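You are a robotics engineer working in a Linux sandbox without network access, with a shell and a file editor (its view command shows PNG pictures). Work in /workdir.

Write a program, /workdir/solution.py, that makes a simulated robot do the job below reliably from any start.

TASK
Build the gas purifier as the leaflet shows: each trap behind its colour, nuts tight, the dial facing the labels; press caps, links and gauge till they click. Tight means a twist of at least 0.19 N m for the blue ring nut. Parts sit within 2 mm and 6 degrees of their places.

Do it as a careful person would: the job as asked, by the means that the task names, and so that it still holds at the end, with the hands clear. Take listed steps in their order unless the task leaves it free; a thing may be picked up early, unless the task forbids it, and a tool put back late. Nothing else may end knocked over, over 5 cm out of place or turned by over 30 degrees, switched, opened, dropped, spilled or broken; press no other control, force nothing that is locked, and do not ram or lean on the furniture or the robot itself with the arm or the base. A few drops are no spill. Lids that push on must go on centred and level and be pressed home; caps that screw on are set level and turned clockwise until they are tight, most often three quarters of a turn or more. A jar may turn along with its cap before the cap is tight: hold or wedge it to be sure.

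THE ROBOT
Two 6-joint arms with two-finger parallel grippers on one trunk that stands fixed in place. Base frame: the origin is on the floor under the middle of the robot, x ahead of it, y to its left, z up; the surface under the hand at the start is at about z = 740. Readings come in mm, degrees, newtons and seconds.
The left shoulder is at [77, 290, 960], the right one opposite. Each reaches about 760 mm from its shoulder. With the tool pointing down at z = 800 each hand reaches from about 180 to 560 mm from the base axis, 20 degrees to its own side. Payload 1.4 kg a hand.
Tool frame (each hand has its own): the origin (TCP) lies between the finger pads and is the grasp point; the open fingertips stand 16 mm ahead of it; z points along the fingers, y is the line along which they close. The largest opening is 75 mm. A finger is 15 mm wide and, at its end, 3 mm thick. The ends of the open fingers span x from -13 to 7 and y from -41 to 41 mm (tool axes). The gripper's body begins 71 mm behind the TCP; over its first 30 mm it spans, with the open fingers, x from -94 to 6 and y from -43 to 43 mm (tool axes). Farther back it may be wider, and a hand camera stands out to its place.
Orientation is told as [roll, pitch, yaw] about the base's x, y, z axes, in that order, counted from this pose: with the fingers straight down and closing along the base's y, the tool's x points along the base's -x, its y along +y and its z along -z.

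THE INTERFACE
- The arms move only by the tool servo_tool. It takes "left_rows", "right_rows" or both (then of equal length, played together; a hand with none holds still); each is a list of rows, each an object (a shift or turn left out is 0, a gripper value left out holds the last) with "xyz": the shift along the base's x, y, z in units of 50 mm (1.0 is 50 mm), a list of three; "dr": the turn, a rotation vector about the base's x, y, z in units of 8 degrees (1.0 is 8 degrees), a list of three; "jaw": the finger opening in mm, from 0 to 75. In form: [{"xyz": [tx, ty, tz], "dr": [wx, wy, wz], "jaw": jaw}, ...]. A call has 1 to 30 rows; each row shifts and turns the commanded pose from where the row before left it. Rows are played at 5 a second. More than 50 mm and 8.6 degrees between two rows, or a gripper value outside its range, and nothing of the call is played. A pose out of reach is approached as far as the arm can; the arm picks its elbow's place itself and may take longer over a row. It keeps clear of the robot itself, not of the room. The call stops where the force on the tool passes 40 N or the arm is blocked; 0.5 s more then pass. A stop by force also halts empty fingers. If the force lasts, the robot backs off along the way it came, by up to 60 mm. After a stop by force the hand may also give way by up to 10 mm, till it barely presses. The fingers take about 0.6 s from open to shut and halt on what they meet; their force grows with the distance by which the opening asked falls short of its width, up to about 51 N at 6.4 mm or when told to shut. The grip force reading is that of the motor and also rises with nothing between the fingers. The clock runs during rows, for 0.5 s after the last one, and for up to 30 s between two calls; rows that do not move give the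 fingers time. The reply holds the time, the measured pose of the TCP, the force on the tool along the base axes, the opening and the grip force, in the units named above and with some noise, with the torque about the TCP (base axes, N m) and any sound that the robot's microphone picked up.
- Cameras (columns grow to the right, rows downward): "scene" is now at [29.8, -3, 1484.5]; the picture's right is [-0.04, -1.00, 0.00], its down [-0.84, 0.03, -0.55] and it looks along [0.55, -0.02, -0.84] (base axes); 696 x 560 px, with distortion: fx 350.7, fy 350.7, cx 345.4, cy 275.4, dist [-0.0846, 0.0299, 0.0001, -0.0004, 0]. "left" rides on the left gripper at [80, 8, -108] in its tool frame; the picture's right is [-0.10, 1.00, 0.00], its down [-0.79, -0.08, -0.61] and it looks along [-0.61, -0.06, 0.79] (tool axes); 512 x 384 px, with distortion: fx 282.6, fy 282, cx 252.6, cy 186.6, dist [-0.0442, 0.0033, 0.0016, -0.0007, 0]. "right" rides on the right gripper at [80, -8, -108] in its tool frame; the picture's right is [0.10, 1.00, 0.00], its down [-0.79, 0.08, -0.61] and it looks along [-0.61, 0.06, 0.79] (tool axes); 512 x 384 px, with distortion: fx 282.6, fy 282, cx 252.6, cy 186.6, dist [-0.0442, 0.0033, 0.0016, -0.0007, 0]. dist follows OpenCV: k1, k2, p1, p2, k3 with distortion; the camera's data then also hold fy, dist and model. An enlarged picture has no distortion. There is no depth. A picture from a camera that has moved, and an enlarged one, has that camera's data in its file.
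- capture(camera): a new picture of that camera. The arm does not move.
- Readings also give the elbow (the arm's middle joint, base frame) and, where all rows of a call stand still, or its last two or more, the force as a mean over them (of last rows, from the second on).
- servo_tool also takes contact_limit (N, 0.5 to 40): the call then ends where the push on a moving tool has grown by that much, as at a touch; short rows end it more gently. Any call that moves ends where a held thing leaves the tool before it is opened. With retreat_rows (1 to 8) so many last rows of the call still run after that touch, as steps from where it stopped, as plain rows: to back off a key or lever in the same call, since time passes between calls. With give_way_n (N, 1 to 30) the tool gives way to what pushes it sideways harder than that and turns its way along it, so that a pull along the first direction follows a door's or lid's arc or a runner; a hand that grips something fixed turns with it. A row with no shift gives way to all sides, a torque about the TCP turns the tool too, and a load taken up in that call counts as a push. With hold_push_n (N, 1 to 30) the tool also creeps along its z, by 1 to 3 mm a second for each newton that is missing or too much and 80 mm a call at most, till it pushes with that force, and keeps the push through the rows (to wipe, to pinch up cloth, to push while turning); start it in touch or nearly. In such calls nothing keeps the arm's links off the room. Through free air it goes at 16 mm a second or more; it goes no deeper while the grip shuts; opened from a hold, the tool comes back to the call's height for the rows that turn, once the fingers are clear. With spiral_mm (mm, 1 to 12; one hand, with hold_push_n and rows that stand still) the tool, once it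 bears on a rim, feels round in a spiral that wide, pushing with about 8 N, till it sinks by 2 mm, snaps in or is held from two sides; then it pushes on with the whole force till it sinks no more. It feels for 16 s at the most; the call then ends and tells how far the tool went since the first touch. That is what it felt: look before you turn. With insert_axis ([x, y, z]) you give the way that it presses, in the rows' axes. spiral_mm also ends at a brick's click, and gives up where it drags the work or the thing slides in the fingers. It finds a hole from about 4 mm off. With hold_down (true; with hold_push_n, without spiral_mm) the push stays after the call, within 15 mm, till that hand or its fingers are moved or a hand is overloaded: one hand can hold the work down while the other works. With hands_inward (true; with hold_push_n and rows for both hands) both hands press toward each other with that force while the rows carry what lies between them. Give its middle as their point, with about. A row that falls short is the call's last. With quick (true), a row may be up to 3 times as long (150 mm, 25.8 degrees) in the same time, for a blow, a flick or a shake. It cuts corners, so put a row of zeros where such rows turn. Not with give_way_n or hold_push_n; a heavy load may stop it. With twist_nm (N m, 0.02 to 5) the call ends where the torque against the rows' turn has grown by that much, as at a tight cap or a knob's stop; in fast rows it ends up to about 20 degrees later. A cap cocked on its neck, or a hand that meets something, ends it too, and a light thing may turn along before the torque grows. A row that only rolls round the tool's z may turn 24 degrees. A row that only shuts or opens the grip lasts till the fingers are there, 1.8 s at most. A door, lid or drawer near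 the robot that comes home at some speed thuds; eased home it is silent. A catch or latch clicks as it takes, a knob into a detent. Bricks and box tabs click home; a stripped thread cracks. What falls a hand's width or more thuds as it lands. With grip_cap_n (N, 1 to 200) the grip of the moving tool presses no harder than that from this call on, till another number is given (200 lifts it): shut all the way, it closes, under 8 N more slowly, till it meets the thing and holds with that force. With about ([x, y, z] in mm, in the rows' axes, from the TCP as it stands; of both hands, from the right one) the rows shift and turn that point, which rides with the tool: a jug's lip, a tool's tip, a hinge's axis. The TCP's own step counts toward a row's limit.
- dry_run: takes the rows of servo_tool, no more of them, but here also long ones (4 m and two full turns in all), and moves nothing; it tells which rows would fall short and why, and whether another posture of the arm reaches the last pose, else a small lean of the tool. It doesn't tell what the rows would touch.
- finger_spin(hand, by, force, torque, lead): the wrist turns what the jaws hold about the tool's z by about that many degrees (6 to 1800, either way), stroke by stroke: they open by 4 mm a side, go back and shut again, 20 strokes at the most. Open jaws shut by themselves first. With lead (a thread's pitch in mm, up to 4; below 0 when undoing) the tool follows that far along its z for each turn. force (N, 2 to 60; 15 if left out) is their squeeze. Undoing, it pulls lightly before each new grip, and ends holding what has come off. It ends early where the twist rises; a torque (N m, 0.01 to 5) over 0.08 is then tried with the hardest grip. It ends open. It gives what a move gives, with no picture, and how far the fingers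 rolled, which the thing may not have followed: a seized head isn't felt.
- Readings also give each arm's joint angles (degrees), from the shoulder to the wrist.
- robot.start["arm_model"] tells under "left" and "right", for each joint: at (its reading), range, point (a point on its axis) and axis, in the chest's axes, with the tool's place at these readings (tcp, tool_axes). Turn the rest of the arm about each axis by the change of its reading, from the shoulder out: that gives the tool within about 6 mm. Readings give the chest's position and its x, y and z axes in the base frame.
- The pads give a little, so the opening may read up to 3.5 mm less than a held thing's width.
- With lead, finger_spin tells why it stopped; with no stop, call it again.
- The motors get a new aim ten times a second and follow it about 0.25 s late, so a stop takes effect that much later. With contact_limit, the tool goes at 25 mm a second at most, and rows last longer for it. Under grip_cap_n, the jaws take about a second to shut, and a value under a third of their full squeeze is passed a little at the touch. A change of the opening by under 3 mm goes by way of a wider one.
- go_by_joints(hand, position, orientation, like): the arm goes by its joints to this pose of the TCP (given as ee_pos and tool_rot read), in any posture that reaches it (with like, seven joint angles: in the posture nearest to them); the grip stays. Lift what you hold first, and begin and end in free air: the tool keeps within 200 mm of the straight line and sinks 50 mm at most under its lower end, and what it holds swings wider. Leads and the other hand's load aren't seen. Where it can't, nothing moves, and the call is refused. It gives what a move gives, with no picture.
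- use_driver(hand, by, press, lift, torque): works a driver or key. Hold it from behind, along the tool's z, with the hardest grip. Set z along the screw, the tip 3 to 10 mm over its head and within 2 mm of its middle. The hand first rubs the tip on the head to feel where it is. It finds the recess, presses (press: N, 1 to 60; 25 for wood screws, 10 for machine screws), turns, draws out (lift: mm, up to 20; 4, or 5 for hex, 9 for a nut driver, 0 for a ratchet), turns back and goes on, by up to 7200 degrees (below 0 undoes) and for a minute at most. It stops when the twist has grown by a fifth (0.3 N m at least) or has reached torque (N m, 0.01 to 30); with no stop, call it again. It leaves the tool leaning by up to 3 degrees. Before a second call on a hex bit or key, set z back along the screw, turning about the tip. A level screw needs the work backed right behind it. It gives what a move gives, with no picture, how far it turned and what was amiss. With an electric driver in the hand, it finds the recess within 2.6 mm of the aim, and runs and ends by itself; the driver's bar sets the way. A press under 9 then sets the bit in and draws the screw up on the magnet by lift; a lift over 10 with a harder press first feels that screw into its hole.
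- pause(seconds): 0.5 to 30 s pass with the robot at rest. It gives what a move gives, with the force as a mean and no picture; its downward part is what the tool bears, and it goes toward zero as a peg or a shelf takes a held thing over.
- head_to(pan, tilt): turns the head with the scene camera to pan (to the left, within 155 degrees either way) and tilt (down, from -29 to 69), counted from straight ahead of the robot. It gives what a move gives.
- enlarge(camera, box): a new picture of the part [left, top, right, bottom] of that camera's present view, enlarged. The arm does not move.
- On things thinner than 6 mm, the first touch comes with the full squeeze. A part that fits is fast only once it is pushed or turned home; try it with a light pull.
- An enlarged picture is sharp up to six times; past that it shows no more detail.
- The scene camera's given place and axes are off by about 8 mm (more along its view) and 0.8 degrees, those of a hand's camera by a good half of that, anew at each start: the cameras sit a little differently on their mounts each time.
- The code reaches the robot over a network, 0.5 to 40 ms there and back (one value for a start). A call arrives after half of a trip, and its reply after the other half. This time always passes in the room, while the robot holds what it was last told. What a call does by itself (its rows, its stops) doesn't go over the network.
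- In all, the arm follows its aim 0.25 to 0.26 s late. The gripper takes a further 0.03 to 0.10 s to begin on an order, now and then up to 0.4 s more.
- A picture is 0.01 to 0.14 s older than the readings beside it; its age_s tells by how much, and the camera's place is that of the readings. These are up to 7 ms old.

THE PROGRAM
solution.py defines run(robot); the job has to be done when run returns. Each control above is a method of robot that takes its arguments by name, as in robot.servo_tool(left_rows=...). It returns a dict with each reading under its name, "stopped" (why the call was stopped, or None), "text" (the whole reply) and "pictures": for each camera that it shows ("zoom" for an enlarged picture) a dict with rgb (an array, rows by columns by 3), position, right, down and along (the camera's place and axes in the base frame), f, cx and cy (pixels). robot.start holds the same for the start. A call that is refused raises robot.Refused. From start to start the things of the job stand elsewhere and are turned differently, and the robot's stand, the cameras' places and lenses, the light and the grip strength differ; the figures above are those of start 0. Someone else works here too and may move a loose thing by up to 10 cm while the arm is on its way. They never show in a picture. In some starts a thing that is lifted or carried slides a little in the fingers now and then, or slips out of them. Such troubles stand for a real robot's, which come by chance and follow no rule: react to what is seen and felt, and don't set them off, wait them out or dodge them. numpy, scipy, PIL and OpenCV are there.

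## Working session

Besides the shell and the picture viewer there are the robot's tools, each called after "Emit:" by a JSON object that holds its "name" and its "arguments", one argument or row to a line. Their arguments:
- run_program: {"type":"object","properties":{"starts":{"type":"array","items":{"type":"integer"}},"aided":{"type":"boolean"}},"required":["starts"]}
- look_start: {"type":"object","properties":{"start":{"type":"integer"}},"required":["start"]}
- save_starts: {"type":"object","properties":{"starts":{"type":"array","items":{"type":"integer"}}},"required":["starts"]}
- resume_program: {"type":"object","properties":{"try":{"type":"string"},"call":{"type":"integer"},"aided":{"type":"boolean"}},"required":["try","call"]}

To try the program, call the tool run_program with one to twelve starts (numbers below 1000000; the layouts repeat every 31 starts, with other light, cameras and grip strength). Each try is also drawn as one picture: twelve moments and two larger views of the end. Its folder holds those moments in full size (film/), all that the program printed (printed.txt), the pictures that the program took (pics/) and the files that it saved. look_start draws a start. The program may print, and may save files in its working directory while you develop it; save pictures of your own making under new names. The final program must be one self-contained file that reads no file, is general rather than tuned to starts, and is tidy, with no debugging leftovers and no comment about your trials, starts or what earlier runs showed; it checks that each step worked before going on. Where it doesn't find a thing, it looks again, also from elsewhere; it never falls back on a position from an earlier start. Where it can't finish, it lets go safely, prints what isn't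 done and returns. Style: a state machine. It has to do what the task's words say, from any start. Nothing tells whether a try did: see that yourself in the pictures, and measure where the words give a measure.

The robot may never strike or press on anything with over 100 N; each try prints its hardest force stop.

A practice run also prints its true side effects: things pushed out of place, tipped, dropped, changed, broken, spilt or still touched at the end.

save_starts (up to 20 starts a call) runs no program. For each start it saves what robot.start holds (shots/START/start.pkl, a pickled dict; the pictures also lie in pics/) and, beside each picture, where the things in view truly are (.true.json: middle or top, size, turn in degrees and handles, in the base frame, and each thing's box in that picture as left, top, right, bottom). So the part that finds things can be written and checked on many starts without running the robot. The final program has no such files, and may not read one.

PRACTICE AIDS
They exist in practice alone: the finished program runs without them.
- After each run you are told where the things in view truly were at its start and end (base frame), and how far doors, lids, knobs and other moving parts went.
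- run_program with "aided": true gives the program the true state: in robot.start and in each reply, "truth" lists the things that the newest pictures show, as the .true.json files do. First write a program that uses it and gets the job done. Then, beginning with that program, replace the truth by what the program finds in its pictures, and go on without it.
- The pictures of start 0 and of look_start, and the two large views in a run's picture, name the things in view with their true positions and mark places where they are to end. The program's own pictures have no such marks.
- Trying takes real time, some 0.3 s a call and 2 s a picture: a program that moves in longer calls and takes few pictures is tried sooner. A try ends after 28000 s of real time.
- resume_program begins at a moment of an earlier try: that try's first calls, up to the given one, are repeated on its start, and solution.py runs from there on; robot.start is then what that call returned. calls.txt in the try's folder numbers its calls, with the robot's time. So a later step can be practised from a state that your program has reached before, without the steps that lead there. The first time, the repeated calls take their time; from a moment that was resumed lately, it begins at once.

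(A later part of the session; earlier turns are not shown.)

```bash
cd /workdir && sed -n 330,610p src/80_builder.py
```

```text
                arm = self.nearest_arm(scene.plate.middle)
                self.view_from(arm, seated.middle + job.entry / 2 * EZ, 230, 55, 0)
                perched = Thing(job.kind, shift(0, 0, job.entry) @ seated.pose)
                view = arm.look(np.vstack([round_about(seated, 1.8), round_about(perched, 1.8)]))
                thing = best_of([scene.leaning([scene.view, view], copy(guess)) for guess in (seated, perched)])[0]
                if thing.merit > 0.27:
                    if norm(thing.middle - seated.middle) < 4 and thing.pose[2, 2] > np.cos(6 * DEG) and not job.clicks:
                        return self.accept(job, seated)
                    thing.examined = True
                    scene.loose.append(thing)
        return State.LOOK

    def search(self):
        """Looks for missing parts with the hands' cameras: where the head's picture hints at one, then all round."""
        scene, count = self.scene, len(self.scene.loose)
        wanted = [job.kind for job in self.pending()]
        for thing, aside in product([thing for thing in scene.suspects if thing.kind in wanted][:2], (-25, 25)):
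            arm, thing = self.nearest_arm(thing.middle), copy(thing)
            scene.loose.append(thing)
            self.view_from(arm, thing.middle, 220, 68, aside)
            scene.reconsider(arm.look(round_about(thing, 2), 1.4), thing)
            if thing.merit > 0.22 and scene.plausible(thing):
                thing.examined = True
                return State.LOOK
            scene.loose.remove(thing)
        for arm in self.arms:
            places = [scene.plate.middle + (x, 60 * arm.sign, 0) for x in (80, -60)]
            for place, aside in product(places + [(x, 380 * arm.sign, TABLE) for x in (450, 650)], (-30, 30)):
                view = self.view_from(arm, np.array(place), 260, 58, aside)
                scene.search(view or arm.look())
                scene.loose[count:] = [thing for thing in scene.loose[count:] if scene.still_there(scene.view, thing)]
                if len(scene.loose) > count:
                    return State.LOOK
        raise Setback("not found: " + ", ".join(kind.name for kind in scene.missing()))

    def approach(self):
        """Brings the open hand over a thing and measures it from there."""
        scene, move = self.scene, self.move
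        arm, thing, kind = move.arm, move.thing, move.thing.kind
        height = 40 + max(thing.corners[:, 2].max() - move.tool[2, 3] - 10, 0)
        arm.open(kind.widths[move.grasp] + PICK_SPARE)
        arm.travel(scene.room(), arm.above(move.tool, height))
        arm.play((), rest=1)
        wide, before = arm.fix(scene.landmarks()), thing.pose
        if kind is SOCKET:
            if not wide:
                raise Setback("the plate is not where it was")
            return State.GRASP
        plain = thing.upright and thing.merit > 0.4 and kind is not GAUGE and not self.setbacks
        doubtful, thing.examined = not (thing.examined or plain), True
        if doubtful:
            scene.reconsider(arm.look(round_about(thing, 2), 1.4), thing)
        view = arm.look(round_about(thing, 1.5))
        if doubtful and kind in (SLEEVE, *TRAPS):
            scene.find_flange(view, thing)
        if thing.merit > 0.2 and norm(screw_of(thing.pose @ inverse(before), thing.middle) / np.repeat([6, 8 * DEG], 3)) > 1:
            return State.LOOK
        tilt = 0.3 if thing.lean < 2 * DEG else 2.5
        prior = belief((3, 3, 1.2), (tilt, tilt, 5)) + kind.round * belief(1e3, (1e3, 1e3, 0.1), thing.pose[:3, :3])
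        fit = scene.locate(view, thing, thing.middle, prior)
        if fit.score < 0.25:
            scene.loose.remove(thing)
            raise Setback(f"the {kind.name} is not where it was")
        thing.pose = fit.motion @ thing.pose
        move.tool = thing.pose @ inverse(before) @ move.tool
        return State.RAKE if move.rakes else State.GRASP

    def grasp(self):
        move = self.move
        arm, thing = move.arm, move.thing
        if abs(move.tool[2, 1]) > 0.2:
            arm.glide(shift(18 * way_out(move.tool)) @ move.tool, 10)
        arm.glide(move.tool, 10, rest=1)
        landed = inverse(arm.tool) @ move.tool
        arm.shut()
        arm.play((), rest=0 if self.gripping() else 3)
        if not self.gripping():
            raise Setback(f"the fingers missed the {thing.kind.name}")
        self.grip = shift(landed[0, 3], 0, landed[2, 3]) @ inverse(thing.kind.grasps[move.grasp])
        if thing.kind is SOCKET:
            return State.SLIDE
        height = self.planner.lift(thing)
        self.scene.loose.remove(thing)
        self.hold(move)
        arm.rise(height)
        return State.CARRY

    def slide(self):
        """Drags the plate by a socket."""
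        arm = self.move.arm
        goal = self.move.goal @ inverse(self.scene.plate.pose) @ arm.tool
        for force in (8, 9, 10, 11, 12, 13):
            way = goal[:3, 3] - arm.tool[:3, 3]
            if norm(way) < 8:
                break
            path = arm.line(goal, 4)
            arm.follow(path, arm.loads(path, force * unit(way), 13 * EZ), rest=1)
        arm.relax()
        self.let_go(PICK_SPARE, 45)
        self.plate_goal = None
        return State.LOOK

    def rake(self):
        """Lays the shut fingers on a far thing and draws it nearer."""
        move, arm = self.move, self.move.arm
        way = (move.goal - move.thing.pose)[:3, 3] * (1, 1, 0)
        arm.open(0)
        arm.glide(move.tool, 9, rest=1)
        path = arm.line(shift(way) @ move.tool, 4, move.tool)
        path = np.vstack([path[[0, 0, 0]], path])
        arm.follow(path, arm.loads(path, unit(way) - 4 * EZ, TIP * EZ), rest=1)
        arm.rise(60)
        return State.LOOK

    def carry(self):
        """Brings the held thing over its goal; one that sits badly in the fingers has to be taken anew."""
        move, room = self.move, self.scene.room()
        arm, job, self.bias = move.arm, move.job, np.zeros(3)
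        self.hold(move)
        arm.travel(room, arm.above(self.tool_for(job.entry if job else 0), HOVER), carry(self.grip, move.thing.kind.corners))
        arm.play((), rest=1)
        seen = self.see_load(anew=True)
        self.find_goal()
        if job:
            q = arm.joints_for(self.tool_for(job.release))
            if not seen or clearance(arm.balls(q, arm.gap), room.solids) < (0.5 if job.kind is SEAL else -2):
                move.job = None
                raise Setback(f"the {job.kind.name} sits badly in the fingers")
        return State.INSERT if job else State.SET_DOWN

    def set_down(self):
        """Sets the thing on the table and lets it go; should that be needed again, it is done another way."""
        arm, thing, goal = self.move.arm, self.move.thing, self.move.goal
        self.planner.resent(self.move, "put")
        self.planner.shunned.append(drum(10, -50, 50, shift(goal[:3, 3])))
        self.hover(7)
        if not (self.poise() if Thing(thing.kind, goal).on_pins else self.touch_down()):
            raise Setback(f"the {thing.kind.name} does not get down to the table")
        T = self.load.pose
        self.let_go(PICK_SPARE + 6, 45 + max(thing.corners[:, 2].max() - arm.tool[2, 3] - 10, 0))
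        thing.pose, thing.examined = shift(*(T - goal)[:2, 3], 0) @ goal, False
        self.scene.loose.append(thing)
        return State.LOOK

    def insert(self):
        """Dabs the part at its seat, correcting what the camera sees it miss by, till it goes in."""
        arm, job = self.move.arm, self.move.job
        hunch = Hunch(unit(self.load.middle - (arm.tool @ arm.mount)[:3, 3]))
        deeper, force = (8, 3.5) if job.clicks else (7 + job.entry - job.caught, 0)
        self.hover(job.entry + 4)
        for dab in range(MOST_DABS):
            aim = hunch.best()
            arm.run_up(shift(*aim, 0) @ self.tool_for(job.entry + 4), deeper, force, carry(self.grip, 5 * EZ))
            if job.clicks and self.clicked():
                return State.RELEASE
            miss = self.miss()
            if norm(miss[:2]) < (3.5 if miss[2] < job.caught else 0.6 + 0.05 * dab if miss[2] < job.drop else 0):
                break
            hunch.rule_out(miss[:2])
            self.bias[:2] -= 0.5 * np.clip(miss[:2] - aim, -4, 4)
        else:
            raise Setback(f"the {job.kind.name} does not go in")
        if job.caught - job.release > 8:
            arm.glide(self.tool_for(job.release), 6, rest=1)
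        return State.PRESS if job.clicks else State.RELEASE

    def press(self):
        for force in (3, 5, 7, 9, 12, 15, 18, 20):
            self.push(force)
            if self.clicked():
                return State.RELEASE
        raise Setback(f"the {self.move.job.kind.name} does not click")

    def release(self):
        if self.move.job.clicks:
            self.push(1.5)
            if not self.clicked():
                raise Setback(f"the {self.load.kind.name} has popped out")
        else:
            self.move.arm.relax()
        self.let_go(PLACE_SPARE + 2, 40)
        return State.CHECK

    def check(self):
        """Looks whether the part that was let go sits at its seat."""
        scene, move = self.scene, self.move
        arm, job, thing = move.arm, move.job, move.thing
        thing.pose = move.goal
        arm.play((), rest=1)
        arm.fix(scene.landmarks(*scene.loose, *scene.boards), [thing.body])
        if job.clicks and not self.clicked():
            scene.loose.append(thing)
            raise Setback(f"the {job.kind.name} has popped out")
        fit = scene.locate(arm.look(round_about(thing, 1.5)), thing, move.goal[:3, 3],
                           belief((0.3, 0.3, 3), (3, 3, 0.1 if job.kind.round else 3)))
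        off = screw_of(fit.motion, move.goal[:3, 3])
        if not job.clicks and (fit.score < 0.2 or off[2] > 4 or norm(off[3:]) > 8 * DEG):
            raise Setback(f"the {job.kind.name} does not sit at its seat")
        return self.accept(job, thing)

    def tighten(self):
        """Turns a nut clockwise, stroke by stroke, till it resists at the beginning of a stroke."""
        scene, move = self.scene, self.move
        arm, job, nut = move.arm, move.job, move.thing
        opening, landmarks = NUT.widths[move.grasp] + PLACE_SPARE + 2, scene.landmarks(nut, *scene.loose, *scene.boards)

        def tool(angle):
            return shift(0, 0, nut.pose[2, 3] - move.goal[2, 3]) @ about(nut.middle, turn(-angle * EZ)) @ move.tool

        def swing_round(begin, end):
            angles = np.linspace(begin, end, int(abs(end - begin) / (7 * DEG)) + 2)[1:]
            arm.follow(arm.joints_for(np.array([tool(angle) for angle in angles])))

        angle = move.stroke / 2
        arm.open(opening)
        arm.travel(scene.room(), arm.above(tool(angle), 110))
        for height in (30, 0):
            if not arm.fix(landmarks, [nut.body]) and not height:
                raise Setback("the plate is not where it was")
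            arm.glide(shift(0, 0, height) @ tool(angle), 10, rest=1)
        resisted, strokes = 0, 0
        while resisted < 2 and strokes < MOST_STROKES:
            if job.turned > 2 * np.pi * (NUT_TRAVEL / THREAD + 2 + self.setbacks):
                raise Setback("the nut does not get tight")
            swing_round(angle, 0)
            arm.open(0)
            if not self.gripping():
                raise Setback("the fingers missed the nut")
            angle, twist = 0.0, 0.0
            while angle < move.stroke and twist < TIGHT:
                step = min((4 if twist > TIGHT / 2 or resisted else 10) * DEG, move.stroke - angle + 1e-9)
                swing_round(angle, angle + step)
                angle, twist = angle + step, arm.reading("moment")[2]
            job.turned += max(angle - 5 * DEG, DEG)
            resisted, strokes = resisted + 1 if twist >= TIGHT else 0, strokes + 1
            nut.pose[2, 3] = TABLE + job.seat[2, 3] - min(THREAD * job.turned / (2 * np.pi), NUT_TRAVEL)
            arm.follow([arm.q] * (3 if resisted else 1), jaw=opening)
        swing_round(angle, move.stroke / 2)
        arm.rise(110)
        if resisted < 2:
            return State.LOOK
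        if job.turned < 2 * np.pi * (NUT_TRAVEL / THREAD - 1 - self.setbacks):
            raise Setback("the nut resists too early")
        return self.complete(job)

    def recover(self):
        """Takes the strain off the arms, lets go of what is not carried, and backs away upward."""
        if not self.scene.furniture and not self.scene.loose and not self.scene.fitted:
            return State.SURVEY if self.setbacks < 3 else State.FINISH
        if self.planner.carried and self.move.job and self.move.job.clicks and self.clicked():
            return State.RELEASE
        for arm in self.arms:
            if norm(arm.q - arm.home) > 8 * DEG:
                arm.take_aim()
                if self.planner.carried and not self.gripping():
                    self.hold(None)
                if not self.planner.carried and not arm.jaw:
                    arm.open(max(arm.gap, self.move.thing.kind.widths[self.move.grasp]) + PLACE_SPARE)
                level = TABLE + (230 if self.planner.carried else 150)
                arm.rise(np.clip(level - arm.tool[2, 3], 10, 130), min(25 * self.stuck, 75))
        return State.LOOK

    def finish(self):
        """Leaves the hands empty and clear, and tells what is not done."""
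        try:
            if self.planner.carried:
                self.move.arm.lower()
                self.let_go(PICK_SPARE, 60)
            for arm in self.arms if self.scene.plate else ():
                arm.park(self.scene.room())
        except Setback as setback:
            print(f"The hands could not be taken clear: {setback}.")
        left = [job.kind.name for step in self.steps for job in step if not job.done]
        print(f"Not done: {', '.join(left)}. Last trouble: {self.trouble}." if left else "The purifier is built.")
        return State.END


def run(robot):
    cv2.setNumThreads(1)
    Builder(robot).run()
```

```bash
cd /workdir && cat src/45_arm.py
```

```text
# ---------------------------------------------------------------- moving an arm

class Setback(Exception):
    """A step did not work; the state machine looks again and goes on from what it finds."""


class Link:
    """The line to the robot: keeps the newest readings and the sounds heard."""

    def __init__(self, robot):
        self.robot, self.readings, self.sounds = robot, dict(robot.start), []

    def call(self, name, **arguments):
        try:
            reply = getattr(self.robot, name)(**arguments)
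        except self.robot.Refused as refusal:
            raise Setback(f"{name} was refused: {refusal}") from None
        self.readings.update(reply)
        self.sounds += [line for line in reply["text"].splitlines() if line.startswith("heard")]
        return reply

    def zoom(self, camera, wide, points, most):
        """An enlarged picture that shows the points; wide tells where they lie in the camera's full view."""
        lens = self.robot.start["pictures"][camera]
        size = np.array(lens["rgb"].shape[1::-1])
        local = carry(inverse(wide), points)
        flat = np.clip(local[:, :2] / np.maximum(local[:, 2:], 1), -1.3, 1.3)
        r2 = np.sum(flat ** 2, 1, keepdims=True)
        pixels = (lens["cx"], lens["cy"]) + lens["f"] * flat * (1 + lens["dist"][0] * r2 + lens["dist"][1] * r2 ** 2)
        half = size / 2 * np.clip((np.ptp(pixels, axis=0) / size).max(), 1 / most, 1)
        middle = np.clip((pixels.min(0) + pixels.max(0)) / 2, half, size - half)
        box = np.round(np.r_[middle - half, middle + half]).astype(int).tolist()
        return View(self.call("enlarge", camera=camera, box=box)["pictures"]["zoom"])


class Arm:
    """An arm with a running estimate of where its hand and camera truly are, and of its joints' friction."""

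    def __init__(self, link, side):
        self.link, self.side, self.sign = link, side, 1 if side == "left" else -1
        self.given_mount = inverse(self.read_pose) @ View(link.robot.start["pictures"][side]).given
        self.aim, self.jaw = None, WIDEST
        self.home = np.radians([62 * self.sign, -12, 0, 80, 0, 0])
        self.forget()

    def forget(self):
        """Goes back to the readings as they are, with their full doubt."""
        self.base, self.offsets, self.mount, self.fixed_at = np.eye(4), np.zeros(6), self.given_mount, self.q
        self.doubt = np.diag(np.r_[12, 12, 4, np.radians([0.2, 0.2, 1, 1.2, 1.2, 1.2, 3, 3, 3]),
                                   6, 6, 6, np.radians([0.5, 0.5, 0.5])] ** 2)

    def reading(self, name):
        return np.array(self.link.readings[f"{self.side}_{name}"], float)

    @property
    def read_pose(self):
        R = Rotation.from_euler("xyz", self.reading("tool_rot"), degrees=True).as_matrix()
        return pose(R @ FINGERS_DOWN, self.reading("ee_pos"))

    @property
    def q(self):
        return solve(self.sign, self.read_pose)

    @property
    def gap(self):
        return float(self.reading("finger_gap"))

    @property
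    def tool(self):
        return self.tool_at(self.q)

    @property
    def root(self):
        return carry(self.base, (60, 300 * self.sign, 960))

    def tool_at(self, q):
        return self.base @ chain(self.sign, q + self.offsets)[2]

    def joints_for(self, T):
        return solve(self.sign, inverse(self.base) @ T) - self.offsets

    def jacobian(self, q, point):
        axes, points, _ = chain(self.sign, q + self.offsets)
        axes, points = axes @ self.base[:3, :3].T, carry(self.base, points)
        return np.c_[np.cross(axes, point - points), axes].T

    def balls(self, q, gap, held=np.zeros((0, 3))):
        """Balls (x, y, z, radius) round the hand, what it holds, the wrist and the forearm, for many postures."""
        axes, points, T = chain(self.sign, q + self.offsets)
        hand = np.vstack([HAND_BALLS, np.c_[held, np.zeros((len(held), 2))]])
        opened = hand[:, 4:] * (np.asarray(gap)[..., None] / 2 * T[..., :3, 1])[..., None, :]
        side, up = axes[..., 3, :], axes[..., 4, :]
        motor = points[..., 4:5, :] + MOTOR_BALLS[:, :3] @ np.stack([np.cross(side, up), side, up], -2)
        shares = np.array([[0, 0.5, 0.5], [0, 1, 0], [0.2, 0.8, 0], [0.4, 0.6, 0], [0.7, 0.3, 0]])
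        centres = np.concatenate([carry_all(T, hand[:, :3]) + opened, motor, shares @ points[..., 2:5, :]], -2)
        return np.insert(carry(self.base, centres), 3, np.r_[hand[:, 3], MOTOR_BALLS[:, 3], 42, 42, 45, 50, 50], -1)

    def screens(self, whole=True):
        """The solids of the hand, and of the whole arm, as they may hide things from a camera."""
        T = self.tool
        bodies = [(FINGERS[side], T @ shift(0, side * self.gap / 2, 0)) for side in FINGERS]
        limbs = Shape()
        if not whole:
            limbs.hulls = BODY.hulls[:1]
            return bodies + [(limbs, T)]
        axes, points, _ = chain(self.sign, self.q + self.offsets)
        limbs.tube(points[4], points[4] + 95 * axes[4], 38)
        for a, b in zip(points[1:4], points[2:5]):
            limbs.tube(a - 30 * unit(b - a), b + 30 * unit(b - a), 45)
        return bodies + [(BODY, T), (limbs, self.base)]

    # ---- seeing

    def look(self, points=None, most=3.0):
        """A picture of the hand's camera: its full view, or enlarged round the given points."""
        camera = self.tool @ self.mount
        if points is None:
            points, most = carry(camera, [EZ]), 1
        view = self.link.zoom(self.side, camera, points, most)
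        view.pose, view.screens = camera, self.screens(whole=False)
        return view

    def sees(self, tools, points):
        """The share of the points that lie in the camera's view at each tool pose."""
        local = carry_all(np.linalg.inv(tools @ self.mount), points)
        return (np.abs(local[..., :2]) < (0.88, 0.65) * local[..., 2:]).all(-1).mean(-1)

    def absorb(self, rates, view, points, tangents, least):
        """Fits edges of known place and corrects the estimate; rates tells how it moves the camera."""
        expected = rates @ self.doubt @ rates.T + np.linalg.inv(belief(0.1, 0.03))
        prior = np.linalg.inv(expected)
        fit = seek([(view, points, tangents)], view.eye, prior)
        if fit.score < least or fit.count < 60:
            return False
        gain = self.doubt @ rates.T @ prior
        self.doubt = self.doubt - gain @ (expected - np.linalg.inv(fit.information)) @ gain.T
        return gain, inverse(fit.motion) @ view.pose

    def correct(self, step):
        self.base = screw(step[:6], self.root) @ self.base
        self.offsets = self.offsets + step[6:12]
        self.mount = screw(step[12:], self.mount[:3, 3]) @ self.mount

    def find_fingers(self):
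        """Learns how the camera sits on the hand from where it sees the fingers."""
        view = self.look()
        view.pose = self.mount
        points = np.vstack([FINGERS[side].points + side * self.gap / 2 * EY for side in FINGERS])
        tangents = np.vstack([finger.tangents for finger in FINGERS.values()])
        seen = view.shows(points)
        found = self.absorb(np.eye(18)[12:], view, points[seen], tangents[seen], 0.4)
        if found:
            self.correct(found[0] @ screw_of(found[1] @ inverse(self.mount), view.eye))
        return bool(found)

    def fix(self, landmarks, others=(), least=0.33):
        """Learns where the hand truly is from a picture of landmarks; returns that picture or None."""
        q, view = self.q, self.look()
        drift = np.r_[0.7, 0.7, 0.7, np.radians([0, 0, 0, 0.2, 0.08, 0.08, 0.2, 0.2, 0.2]), np.zeros(6)]
        self.doubt = self.doubt + np.diag(drift ** 2) * np.clip(norm(q - self.fixed_at) / (40 * DEG), 0.15, 1)
        self.fixed_at = q
        rates = np.c_[np.eye(6), self.jacobian(q, view.eye), np.kron(np.eye(2), self.tool[:3, :3])]
        rates[:3, 3:6] = np.cross(np.eye(3), view.eye - self.root).T
        found = self.absorb(rates, view, *visible_edges(view, landmarks, others), least)
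        if not found:
            return None
        for _ in range(3):
            self.correct(found[0] @ screw_of(found[1] @ inverse(view.pose), view.eye))
            view.pose = self.tool @ self.mount
        view.screens = self.screens(whole=False)
        return view

    # ---- moving

    def take_aim(self):
        """Sets the commanded pose to where the hand is, so that it is known again."""
        self.aim = self.read_pose
        with suppress(Setback):
            self.link.call("go_by_joints", hand=self.side, position=self.reading("ee_pos").tolist(),
                           orientation=self.reading("tool_rot").tolist())

    def play(self, commands, jaw=None, rest=0, **options):
        """Sends joint commands as rows, then sets the opening and waits so many rows."""
        rows = []
        for T in chain(self.sign, np.clip(commands, LOWEST - DEG, HIGHEST))[2] if len(commands) else ():
            step = screw_of(T @ inverse(self.aim), self.aim[:3, 3]) / np.repeat([50, 8 * DEG], 3)
            count = int(max(norm(step[:3]), norm(step[3:])) / 0.98) + 1
            rows += [{"xyz": (step[:3] / count).tolist(), "dr": (step[3:] / count).tolist()}] * count
            self.aim = T
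        if jaw is not None:
            self.jaw = float(np.clip(jaw, 0, WIDEST))
            rows.append({"jaw": self.jaw})
        rows += [{}] * rest
        for first in range(0, len(rows), 30):
            reply = self.link.call("servo_tool", **{f"{self.side}_rows": rows[first:first + 30]}, **options)
            if reply["stopped"] or len(commands) and "out of reach" in reply["text"]:
                self.aim = None
                raise Setback(reply["stopped"] or "a pose is out of reach")

    def expect(self, q):
        """Makes sure that the wrist has got to its place: what holds the arm back shows in no force."""
        for rest in (0, 1):
            self.play((), rest=rest)
            if norm(np.subtract(*chain(self.sign, [self.q, q])[1][:, 3])) < 18:
                return
        raise Setback(f"the {self.side} arm is held back")

    def follow(self, path, loads=None, jaw=None, rest=0):
        """Moves through joint angles, one set a row, leading each joint by its friction and its load."""
        if self.aim is None:
            self.take_aim()
        previous = self.q
        lag = solve(self.sign, self.aim) - previous
        lead = np.clip(lag, -FRICTION, FRICTION)
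        strain, commands = lag - lead, []
        for i, q in enumerate(path):
            lead = np.clip(lead + 3 * (q - previous), -FRICTION, FRICTION)
            share = min((i + 1) / min(len(path), 4), 1)
            commands.append(q + lead + (1 - share) * strain + share * (0 if loads is None else loads[i]))
            previous = q
        self.play(np.array(commands), jaw, rest)

    def line(self, T, speed, begin=None):
        """Joint angles along the straight way to a tool pose, at about so many mm a row."""
        begin = self.tool if begin is None else begin
        step = screw_of(T @ inverse(begin), begin[:3, 3])
        count = int(max(norm(step[:3]), 250 * norm(step[3:])) / speed) + 1
        shares = np.arange(1, count + 1) / count
        if speed > 8:
            shares = np.r_[shares[:-1], 1 - 0.3 / count, 1]
        return self.joints_for(np.array([screw(share * step, begin[:3, 3]) @ begin for share in shares]))

    def glide(self, T, speed=15.0, **how):
        """Moves the tool straight to a pose."""
        path = self.line(T, speed)
        if leeway(path).min() < min(leeway(self.q), 0) - 1.5 * DEG:
            raise Setback("the straight way is out of reach")
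        self.follow(path, **how)
        self.expect(path[-1])

    def sweep(self, corners, pace=1.0):
        """Moves through joint angles at travelling speed, easing in and out."""
        corners = np.vstack([self.q, corners])
        fine = np.vstack([np.linspace(a, b, 12, endpoint=False) for a, b in zip(corners, corners[1:])] + [corners[-1]])
        T = self.tool_at(fine)
        rows = np.maximum(norm(np.diff(T[:, :3, 3], axis=0), axis=1) / 46,
                          norm(np.diff(T[:, :3, :3], axis=0), axis=(1, 2)) / np.sqrt(2) / (7.2 * DEG)) / pace
        along = np.r_[0, np.cumsum(rows + 1e-9)]
        count = int(along[-1] + 3)
        speed = np.minimum(np.minimum(np.arange(count) + 0.7, np.arange(count)[::-1] + 0.5) / 2, 1)
        stations = np.cumsum(speed) / speed.sum() * along[-1]
        self.follow(np.array([np.interp(stations, along, joint) for joint in fine.T]).T)
        self.expect(corners[-1])

    def travel(self, room, goal, held=np.zeros((0, 3))):
        """Goes to joint angles over the lowest way that keeps clear of the room."""
        begin = self.q
        ends = self.tool_at(np.array([begin, goal]))[:, :3, 3]
        ways = []
        for level, inward in product(TABLE + np.array([0, 80, 120, 160, 200, 250, 300]), (0, 70)):
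            corners = [raised(q, level - p[2], inward) if level > p[2] else q for q, p in zip((begin, goal), ends)]
            way = np.vstack([np.linspace(a, b, n) for a, b, n in zip([begin] + corners, corners + [goal], (8, 30, 8))])
            free = clearance(self.balls(way, self.gap, held), room.floors + room.solids)
            free -= 10 * np.maximum(min(*leeway(way[[0, -1]]), DEG) - leeway(way), 0) / DEG
            away = norm(self.tool_at(way)[:, None, :2, 3] - ends[:, :2], axis=2)
            lack = np.max(np.minimum((free[[0, -1]] - 3 + 0.2 * away).min(1), 22) - free)
            ways.append((max(lack, 0) + 0.002 * level, free.min() - min(free[0], free[-1], 0), corners))
            if lack <= 0:
                break
        _, spare, corners = min(ways, key=lambda way: way[0])
        if spare < -4:
            raise Setback("no free way for the arm")
        self.sweep(corners + [goal])

    def above(self, T, height):
        """Joint angles for a tool pose that is raised by a height, or for the nearest that the arm can take."""
        q = self.joints_for(shift(0, 0, height) @ T)
        return q if leeway(q) > DEG else np.clip(raised(self.joints_for(T), height), LOWEST + DEG, HIGHEST - DEG)

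    def rise(self, height, ahead=0.0):
        """Goes straight up, or up and away from the trunk."""
        T, shares = self.tool, np.linspace(0, 1, int(max(height, ahead) / 10) + 2)[1:]
        self.follow([self.above(shift(share * ahead, 0, 0) @ T, share * height) for share in shares])

    def park(self, room):
        if norm(self.q - self.home) > 8 * DEG:
            self.travel(room, self.home)

    def run_up(self, T, deeper=0.0, force=0.0, point=(0, 0, 0)):
        """Backs off upward and comes down to a pose, always alike, so that what it misses by repeats."""
        q = self.joints_for(T)
        up = self.joints_for(shift(0, 0, 10) @ T) - q
        sense = np.r_[1, np.sign(up[1:4]), -1, 1]
        back = sense * np.maximum(1.7 * np.abs(up), RUN_UP)
        depths = np.linspace(-10, deeper, int(3.5 + deeper / 3.3) + 1)
        down = self.joints_for(np.array([shift(0, 0, -depth) @ T for depth in depths]))
        way = np.vstack([q + [up + 2 * sense * FRICTION, back + sense * FRICTION, back + sense * FRICTION,
                              (back + up) / 2], down])
        if force:
            way = np.vstack([way, down[-1] + np.outer((0.5, 1), self.loads(down[-1:], -force * EZ, point))])
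        self.play(way - sense * FRICTION, rest=1)

    def loads(self, path, force, point):
        """Joint leads that make a point in the tool's frame push with a force."""
        return [self.jacobian(q, carry(self.tool_at(q), point))[:3].T @ force / STIFFNESS for q in path]

    def open(self, gap):
        self.play((), gap, rest=1)

    def shut(self):
        """Shuts the fingers softly, then hard; the joints' lead is taken off first, lest the hand creep on."""
        self.play([self.q], 0, rest=2, grip_cap_n=10)
        self.play((), 0, rest=1, grip_cap_n=200)

    def lower(self):
        """Goes down till the hand or its load touches something."""
        self.aim = None
        self.link.call("servo_tool", **{f"{self.side}_rows": [{"xyz": [0, 0, -0.2]}] * 30}, contact_limit=6)

    def relax(self):
        """Takes all push and twist off the hand where it stands."""
        self.follow([self.q] * 3)
```

```bash
cd /workdir && cat src/70_planner.py src/55_plan.py
```

```text
# ---------------------------------------------------------------- choosing what to do

HOVER, PICK_SPARE, PLACE_SPARE, RAKE = 22.0, 16.0, 10.0, 70.0
REGRASP, WOBBLY, EASY = 1.5, 1.0, 3.7


@dataclass(eq=False)
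class Job:
    """A place on the plate to fill. Heights count from the seat: where the part enters, where it is caught,
    where it is let go, and from where it finds its way alone if it is well centred."""
    kind: Kind
    seat: np.ndarray
    entry: float
    caught: float
    release: float = 0.0
    drop: float = 0.0
    thing: Thing = None
    done: bool = False
    turned: float = 0.0

    @property
    def clicks(self):
        return self.kind in (CAP, LINK, GAUGE)


def leaflet():
    """The steps of the leaflet in their order, each with its jobs."""
    def on_sockets(kinds, z, *heights):
        return [Job(kind, shift(*socket, z), *heights) for kind, socket in zip(kinds, SOCKETS)]

    return [on_sockets([SEAL] * 3, 28, 10, 8.7, 8.7, 11.5),
            on_sockets(TRAPS, 33, 6, 3),
            on_sockets([SLEEVE] * 3, 38, 85, 80, 2),
            on_sockets([NUT] * 3, 32, 82, 76, 20),
            on_sockets([CAP] * 3, 119, 9, 5),
            [Job(LINK, shift(x, PORTS[0][1], 22), 10, 6) for x in (-42, 42)],
            [Job(GAUGE, shift(*PORTS[0], 22), 10, 6)]]


@dataclass
class Move:
    """An arm takes a thing with a grasp and brings it to a goal: its job's seat, or a free place if there is no job.

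    With a stroke, it turns the thing at its goal instead, by that angle at a time; if it rakes, it does not grasp."""
    cost: float
    arm: Arm
    thing: Thing
    grasp: int
    tool: np.ndarray
    goal: np.ndarray
    job: Job
    stroke: float = 0.0
    rakes: bool = False


def cheapest(options):
    return min((option for option in options if option and option.cost < np.inf), key=lambda option: option.cost,
               default=None)


class Planner:
    def __init__(self, scene, arms):
        self.scene, self.arms = scene, arms
        self.grudges, self.shunned, self.carried = {}, [], None

    def grudge(self, kind, deed):
        """Extra costs, by arm and grasp, of what has been tried in vain."""
        return self.grudges.setdefault((kind, deed), np.zeros((len(self.arms), len(kind.grasps))))

    def resent(self, move, deed):
        self.grudge(move.thing.kind, deed)[self.arms.index(move.arm), move.grasp] += 0.6

    def holds(self, room, kind, T, rise, spare):
        costs, tools = zip(*(room.holds(arm, kind, T, rise, spare) for arm in self.arms))
        return np.array(costs), np.array(tools)

    def seatings(self, room, job, plate):
        """The cost of fitting a part with each arm and grasp, and the part's pose at its seat."""
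        up = shift(0, 0, job.release)
        costs, tools = self.holds(room, job.kind, up @ plate @ job.seat, job.entry + HOVER - job.release, PLACE_SPARE)
        marks, hovering = carry(plate, PLATE.shape.points[::12]), shift(0, 0, job.entry - job.release) @ tools
        costs += [2 * np.maximum(1 - arm.sees(T, marks) / 0.2, 0) for arm, T in zip(self.arms, hovering)]
        return costs + self.grudge(job.kind, "fit"), inverse(up) @ tools @ np.linalg.inv(job.kind.grasps)

    def lift(self, thing):
        """How far a thing has to rise to come free of all round it."""
        heights = np.arange(35, 125, 10)
        balls = np.c_[thing.corners, np.zeros(len(thing.corners))] + np.outer(heights, np.r_[EZ, 0])[:, None]
        under = [solid for other in self.scene.fitted if norm((other.middle - thing.middle)[:2]) < 15 for solid in other.solids]
        return heights[np.argmax(clearance(balls, under) > 15)]

    def picks(self, thing, room=None):
        """The cost of taking a thing with each arm and grasp, and the tool's pose for it.

        The hand may stay a little high, and a narrow grasp may come askew, since it draws the thing straight."""
        if self.carried:
            costs = np.full((len(self.arms), len(thing.kind.grasps)), np.inf)
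            if thing is self.carried.thing:
                costs[self.arms.index(self.carried.arm), self.carried.grasp] = 0
            return costs, np.broadcast_to(self.carried.tool, costs.shape + (4, 4))
        kind, room, rise = thing.kind, room or self.scene.room(thing), self.lift(thing) + 10
        liberties = [(np.eye(4), 0.0), (shift(0, 0, 2), 1.0)]
        if not kind.round:
            liberties += [(about(thing.middle, turn(angle * DEG * EZ)), np.where(kind.widths < 25, abs(angle) / 8, np.inf))
                          for angle in (-26, -13, 13, 26)]
        costs, tools = map(np.array, zip(*(self.holds(room, kind, motion @ thing.pose, rise, PICK_SPARE)
                                           for motion, _ in liberties)))
        costs = np.array([cost + extra for cost, (_, extra) in zip(costs, liberties)])
        best = costs.argmin(0), *np.indices(costs.shape[1:])
        return costs[best] + self.grudge(kind, "take"), tools[best]

    def tighten(self, job, room=None, plate=None):
        """The best way to turn a nut at its seat."""
        room, plate = room or self.scene.room(job.thing), self.scene.plate.pose if plate is None else plate
        count, step, T = 72, 5 * DEG, shift(0, 0, -3) @ plate @ job.seat
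        tools = np.array([shift(T[:3, 3]) @ spin(EZ, -i * step) for i in range(count)])[:, None] @ NUT.grasps
        options = []
        for arm, grudge in zip(self.arms, self.grudge(NUT, "turn")):
            worst = costs = room.costs(arm, tools, NUT.widths + PLACE_SPARE, 10) + grudge
            for length in range(1, 19):
                worst = np.maximum(worst, np.roll(costs, -length, 0))
                first, grasp = np.unravel_index(worst.argmin(), worst.shape)
                options.append(Move(worst.min() + 3 * np.log(18 / length), arm, job.thing, grasp, tools[first, grasp], T,
                                    job, length * step))
        return cheapest(option for option in options if option.stroke > 12 * DEG)

    def free_places(self, kind, posture, solids, each):
        """Poses in which a thing can be set down with room round it, near the middle and near each arm."""
        scene, core = self.scene, carry(posture, kind.core)
        spots = grid(480, 20) + (400, 0, TABLE)
        cores = spots[:, None] + (core - core[1]) * (1, 1, 0)
        cores = cores[(scene.inside_table(cores).min(1) > kind.girth + 30) & (spots[:, 0] < 680)]
        rim = scene.floor((cores[:, :, None] + grid(kind.girth + 6, kind.girth + 6)).reshape(-1, 3)).reshape(len(cores), -1)
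        cores[..., 2] = rim[:, :1]
        room = clearance(np.insert(cores + 15 * EZ, 3, kind.girth, 2), solids)
        good = (np.ptp(rim, axis=1) == 0) & (room > 14)
        spots, cramped = cores[good, 1], 4 * (40 - room[good])
        poses = []
        for wish in [(400, 0), (400, 250), (400, -250), (400, 0)] * each * bool(len(spots)):
            spot = spots[np.argmin(norm(spots[:, :2] - wish, axis=1) + cramped)]
            cramped = cramped + 500 * (norm(spots - spot, axis=1) < 70)
            poses.append(shift(spot - np.r_[core[1, :2], carry(posture, kind.corners)[:, 2].min()]) @ posture)
        return poses

    def props(self, solids):
        """Poses in which a link lies with its bow on a board's edge: from flat on the floor, no hand gets it upright."""
        posture = spin(EX, LINK_PROPPED * DEG)
        posture = shift(0, 33, -carry(posture, LINK.corners)[:, 2].min()) @ posture
        poses = [board.pose @ spin(EZ, side * np.pi / 2) @ shift(along, board.solids[0][2 - side % 2] - 0.7, 0) @ posture
                 for board, side, along in product(self.scene.boards, range(4), (-80, -27, 27, 80))]
        return [T for T in poses if self.scene.inside_table(T[:3, 3]) > 30
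                and clearance(np.insert(carry(T, LINK.core), 3, LINK.girth, 1), solids) > 14]

    def stopovers(self, thing, rests, fence=(), each=2):
        """The costs of setting a thing down at free places with each arm and grasp, and its poses there."""
        kind, room, up = thing.kind, self.scene.room(thing), shift(0, 0, 1.5)
        solids = [*room.solids, *fence, *self.shunned]
        postures = [spin(EZ, angle * DEG) @ rest for rest in rests
                    for angle in range(0, 1 if kind.round and abs(rest[2, 2]) > 0.99 else 360, 45)]
        poses = [T for posture in postures for T in self.free_places(kind, posture, solids, each)]
        poses = poses + (self.props(solids) if kind is LINK and len(rests) > 1 else []) or [up]
        costs, tools = map(np.array, zip(*(self.holds(room, kind, up @ T, 45, PICK_SPARE + 4) for T in poses)))
        costs[[Thing(kind, T).on_pins for T in poses]] += WOBBLY
        return costs + self.grudge(kind, "put"), inverse(up) @ tools @ np.linalg.inv(kind.grasps)

    def move(self, thing, picks, costs, goals, job):
        """The cheapest move, given the costs and goals by place, arm and grasp."""
        total = picks[0] + costs
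        place, arm, grasp = np.unravel_index(total.argmin(), total.shape)
        return Move(total.min(), self.arms[arm], thing, grasp, picks[1][arm, grasp], goals[place, arm, grasp], job)

    def fit(self, job):
        """The next move toward a job: straight to its seat, or to a place where the part is taken anew."""
        scene, options = self.scene, []
        for thing in [self.carried.thing] if self.carried else scene.loose:
            if thing.kind is job.kind:
                picks, (costs, goals) = self.picks(thing), self.seatings(scene.room(thing), job, scene.plate.pose)
                options.append((self.move(thing, picks, 3 * costs[None], goals[None], job), picks, 3 * costs))
        best = cheapest(option[0] for option in options if not self.carried or self.carried.job)
        for rests, each in (job.kind.rests[:1], 2), (job.kind.rests, 1):
            for direct, picks, onward in sorted(options, key=lambda option: option[1][0].min()):
                if picks[0].min() + onward.min() + REGRASP + 1 < (best.cost if best else np.inf):
                    costs, goals = self.stopovers(direct.thing, rests, each=each)
                    for _ in range(4):
                        via = costs + (costs + onward).min((1, 2), keepdims=True) + REGRASP
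                        onward = np.minimum(onward, via.min(0))
                    best = cheapest([best, self.move(direct.thing, picks, via, goals, None)])
            if best and best.thing.upright:
                break
        return best

    def aside(self, thing, fence):
        """A move that takes a thing out of fenced-off solids."""
        rests = thing.kind.rests[:1 if thing.upright else None]
        return cheapest([self.move(thing, self.picks(thing), *self.stopovers(thing, rests, fence, 1), None)])

    def unblock(self, job):
        """A move that takes away what keeps the hands from a job's seat or from its part, or draws the part near."""
        scene = self.scene
        wanted = [thing for thing in scene.loose if thing.kind is job.kind
                  and self.picks(thing, scene.room(*scene.loose))[0].min() < np.inf]
        blocked = [thing.middle for thing in wanted]
        if self.seatings(scene.room(), job, scene.plate.pose)[0].min() == np.inf or job.thing:
            blocked, wanted = [(scene.plate.pose @ job.seat)[:3, 3]], []
        for spot in blocked:
            for thing in sorted(scene.loose, key=lambda thing: norm(thing.middle - spot) - thing.kind.radius):
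                if 1 < norm(thing.middle - spot) < 170:
                    move = self.aside(thing, [drum(170, -200, 200, shift(spot))])
                    if move:
                        return move
        return cheapest(self.rake(thing) for thing in scene.loose if thing.kind is job.kind)

    def rake(self, thing):
        """A move that draws a flat thing into reach, with the shut fingers laid on it as far back as they get."""
        room, top = self.scene.room(thing), thing.corners[:, 2].max()
        arm = min(self.arms, key=lambda arm: norm(thing.middle - arm.root))
        out = unit((thing.middle - arm.root) * (1, 1, 0))
        if top > TABLE + 30 or self.picks(thing)[0].min() < np.inf:
            return None
        for beyond, pitch, side, swerve in product(np.linspace(1.3, -0.5, 10), range(50, 67, 2), (-1, 1), (0, -15, 15)):
            tip = np.r_[thing.middle[:2], top] + beyond * thing.kind.radius * out
            axes = leaning_hand(heading(out) + swerve * DEG, pitch * DEG, side * np.pi / 2)
            tool = shift(tip) @ axes @ shift(-1, 3 * np.sign(axes[2, 1]), -TIP)
            q = arm.joints_for(np.array([shift(-way * out) @ tool for way in (0, RAKE / 2, RAKE)]))
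            if leeway(q).min() > 2 * DEG and clearance(arm.balls(q, np.zeros(3)), room.floors + room.solids).min() > 1:
                return Move(0.0, arm, thing, 0, tool, shift(-RAKE * out) @ thing.pose, None, rakes=True)
        return None

    def bare_room(self, *solids):
        return Room(self.scene.room().floors, [*self.scene.furniture, *solids])

    def room_ahead(self, plate, kind, seat=None):
        """The room without loose parts once the purifier on a plate is built up to a kind, but for one seat."""
        solids = Thing(PLATE, plate).solids
        for step in leaflet():
            solids += [solid for job in step if not np.array_equal(job.seat, seat)
                       for solid in Thing(job.kind, plate @ job.seat).solids]
            if any(job.kind is kind for job in step):
                break
        return self.bare_room(*solids)

    def shut_in(self, plate, things):
        """Those of the things that a hand could take but for the plate at a pose."""
        rooms = self.bare_room(*Thing(PLATE, plate).solids), self.bare_room()
        return [thing for thing in things if self.picks(thing, rooms[0])[0].min() == np.inf
                and self.picks(thing, rooms[1])[0].min() < np.inf]

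    def hardship(self, plate, limit):
        """The cost of the hardest job with the plate at a pose; the count ends once it passes the limit."""
        worst = 0.0
        for job in reversed(sum(leaflet(), [])):
            if job.kind in (NUT, LINK, GAUGE) and worst < limit:
                room = self.room_ahead(plate, job.kind, job.seat)
                worst = max(worst, (1.6 if job.clicks else 1) * self.seatings(room, job, plate)[0].min())
                if job.kind is NUT:
                    strokes = self.tighten(job, room, plate)
                    worst = max(worst, strokes.cost / 2 if strokes else np.inf)
        return worst

    def plate_goal(self):
        """The nearest pose to which the plate can slide so that every job is in easy reach; None if it may stay."""
        scene, plate = self.scene, self.scene.plate
        shut_in = self.shut_in(plate.pose, scene.loose)
        least, goal = np.inf if shut_in else self.hardship(plate.pose, 99), None
        rim = np.vstack([np.linspace(a, b, 12) for a, b in pairwise(rectangle(0, 0, 135, 68, 4)[[0, 1, 2, 3, 0]])]
                        + [rectangle(0, -30, 151, 7, 12)])
        fixed, ways = scene.furniture + [board.solids[0] for board in scene.boards], []
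        for step in grid(150, 30) if least > 1.2 * EASY else ():
            for angle in np.radians([0, -15, 15, -30, 30]) if step[0] <= 0 else ():
                end = screw(np.r_[step, 0, 0, angle], plate.middle) @ plate.pose
                balls = np.insert(carry_all(self.slide(end)[1:], rim).reshape(-1, 3), 3, 0, 1)
                if (abs(angle) * 170 < norm(step) and clearance(balls, fixed) > 4
                        and scene.inside_table(carry(end, rim)).min() > 10):
                    crowd = sum(clearance(balls, thing.solids) < 20 for thing in scene.loose)
                    ways.append((norm(step) + 150 * abs(angle) + 40 * crowd, end))
        for _, end in sorted(ways, key=lambda way: way[0]):
            hardship = self.hardship(end, min(least, 99)) if least > EASY and not self.shut_in(end, shut_in) else least
            if hardship < least - 0.2:
                least, goal = hardship, end
        return goal

    def slide(self, goal):
        """The plate's poses on its way to a goal."""
        plate = self.scene.plate
        step = screw_of(goal @ inverse(plate.pose), plate.middle)
        return np.array([screw(share * step, plate.middle) @ plate.pose for share in np.linspace(0, 1, 6)])

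    def drag(self, goal):
        """The next move toward sliding the plate: first what is in its way is taken aside."""
        scene, way = self.scene, self.slide(goal)
        fence = [slab(175, 95, 0, 150, T) for T in way]
        socket = Thing(SOCKET, scene.plate.pose @ shift(*SOCKETS[1], 0))
        room = scene.room(scene.plate)
        tools = socket.pose @ SOCKET.turns[:, None] @ SOCKET.grasps
        options = []
        for arm in self.arms:
            costs = Room([scene.plate.solids[0]], scene.plate.solids[1:]).costs(arm, tools, SOCKET.widths + PICK_SPARE, 45)
            costs += np.max([room.costs(arm, T @ inverse(way[0]) @ tools, WIDEST, 45) for T in way], 0)
            best = np.unravel_index(costs.argmin(), costs.shape)
            options.append(Move(costs[best], arm, socket, best[1], tools[best], goal, None))
        for thing in sorted(scene.loose, key=lambda thing: norm(thing.middle - socket.middle)):
            if clearance(np.insert(thing.corners, 3, 0, 1), fence) < 0:
                return self.aside(thing, fence)
        return cheapest(options)

    def fetch_early(self):
        """A move that brings out a part which the purifier would later stand in the way of."""
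        scene = self.scene
        for thing in scene.loose:
            later = self.picks(thing, self.room_ahead(scene.plate.pose, thing.kind))[0].min()
            if later > 5 and later > self.picks(thing)[0].min() + 1:
                move = self.aside(thing, [slab(175, 105, 0, 150, scene.plate.pose)])
                if move:
                    return move
        return None


# ---------------------------------------------------------------- keeping clear

def clearance(balls, solids, enough=40.0):
    """The least distance between each set of balls (x, y, z, radius) and the solids."""
    flat = balls.reshape(-1, 4).astype(np.float32)
    least = np.full(len(flat), enough, np.float32)
    low, high = flat[:, :3] - flat[:, 3:] - enough, flat[:, :3] + flat[:, 3:] + enough
    all_low, all_high = low.min(0, initial=np.inf), high.max(0, initial=-np.inf)
    for T, half_x, half_y, rounding, half_z in solids:
        span = np.abs(T[:3, :3]) @ (half_x + rounding, half_y + rounding, half_z)
        first, last = T[:3, 3] - span, T[:3, 3] + span
        if (first > all_high).any() or (last < all_low).any():
            continue
        near = np.flatnonzero((low[:, 2] < last[2]) & (low[:, 0] < last[0]) & (high[:, 0] > first[0])
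                              & (low[:, 1] < last[1]) & (high[:, 1] > first[1]))
        x, y, z = (np.abs(carry(inverse(T), flat[near, :3])) - (half_x, half_y, half_z)).T
        gap = off_corner(off_corner(x, y) - rounding, z)
        least[near] = np.minimum(least[near], gap - flat[near, 3])
    return least.reshape(balls.shape[:-1]).min(-1, initial=enough)


class Room:
    """What a hand has to keep clear of: floors, which it may come close to, and all other solids."""

    def __init__(self, floors, solids):
        self.floors, self.solids = floors, solids

    def costs(self, arm, tools, gaps, rise):
        """How awkward each tool pose is, with the way straight up from it; infinite where it can't be taken."""
        levels = np.linspace(0, rise, 2 + int(rise / 60))
        q = arm.joints_for(np.array([shift(0, 0, level) @ tools for level in levels]))
        slack = leeway(q).min(0)
        costs = np.full(slack.shape, np.inf)
        able = (slack > 2 * DEG) & (np.abs(tools[..., 2, 1]) < 0.6)
        q, slack, tools = q[:, able], slack[able], tools[able]
        balls = arm.balls(q, np.broadcast_to(gaps, able.shape)[able])
        above, beside = clearance(balls[0], self.floors, 2), clearance(balls, self.solids, 14).min(0)
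        costs[able] = (np.where((above > -1) & (beside > 0.5), 0, np.inf) + 3 * (1 - beside / 14) ** 2
                       + (np.arccos(np.clip(-tools[:, 2, 2], -1, 1)) / (40 * DEG)) ** 2
                       + 2 * np.maximum(1 - slack / (14 * DEG), 0) ** 2 + 3 * tools[:, 2, 1] ** 2
                       + 0.3 * q[0, :, 4] ** 2 + 0.1 * q[0, :, 5] ** 2)
        return costs

    def holds(self, arm, kind, T, rise, spare):
        """For each grasp, the least cost of holding a thing at a pose, and the tool's pose for it."""
        tools = T @ kind.turns[:, None] @ kind.grasps
        costs = self.costs(arm, tools, np.minimum(kind.widths + spare, WIDEST), rise) + kind.costs
        able = costs < np.inf
        sight = carry_all(tools[able], np.outer(np.linspace(0.35, 0.85, 6), HAND_EYE))
        costs[able] += 2 * (clearance(np.insert(sight, 3, 0, 2), self.solids, 10) < 6)
        best = costs.argmin(0), np.arange(costs.shape[1])
        return costs[best], tools[best]
```

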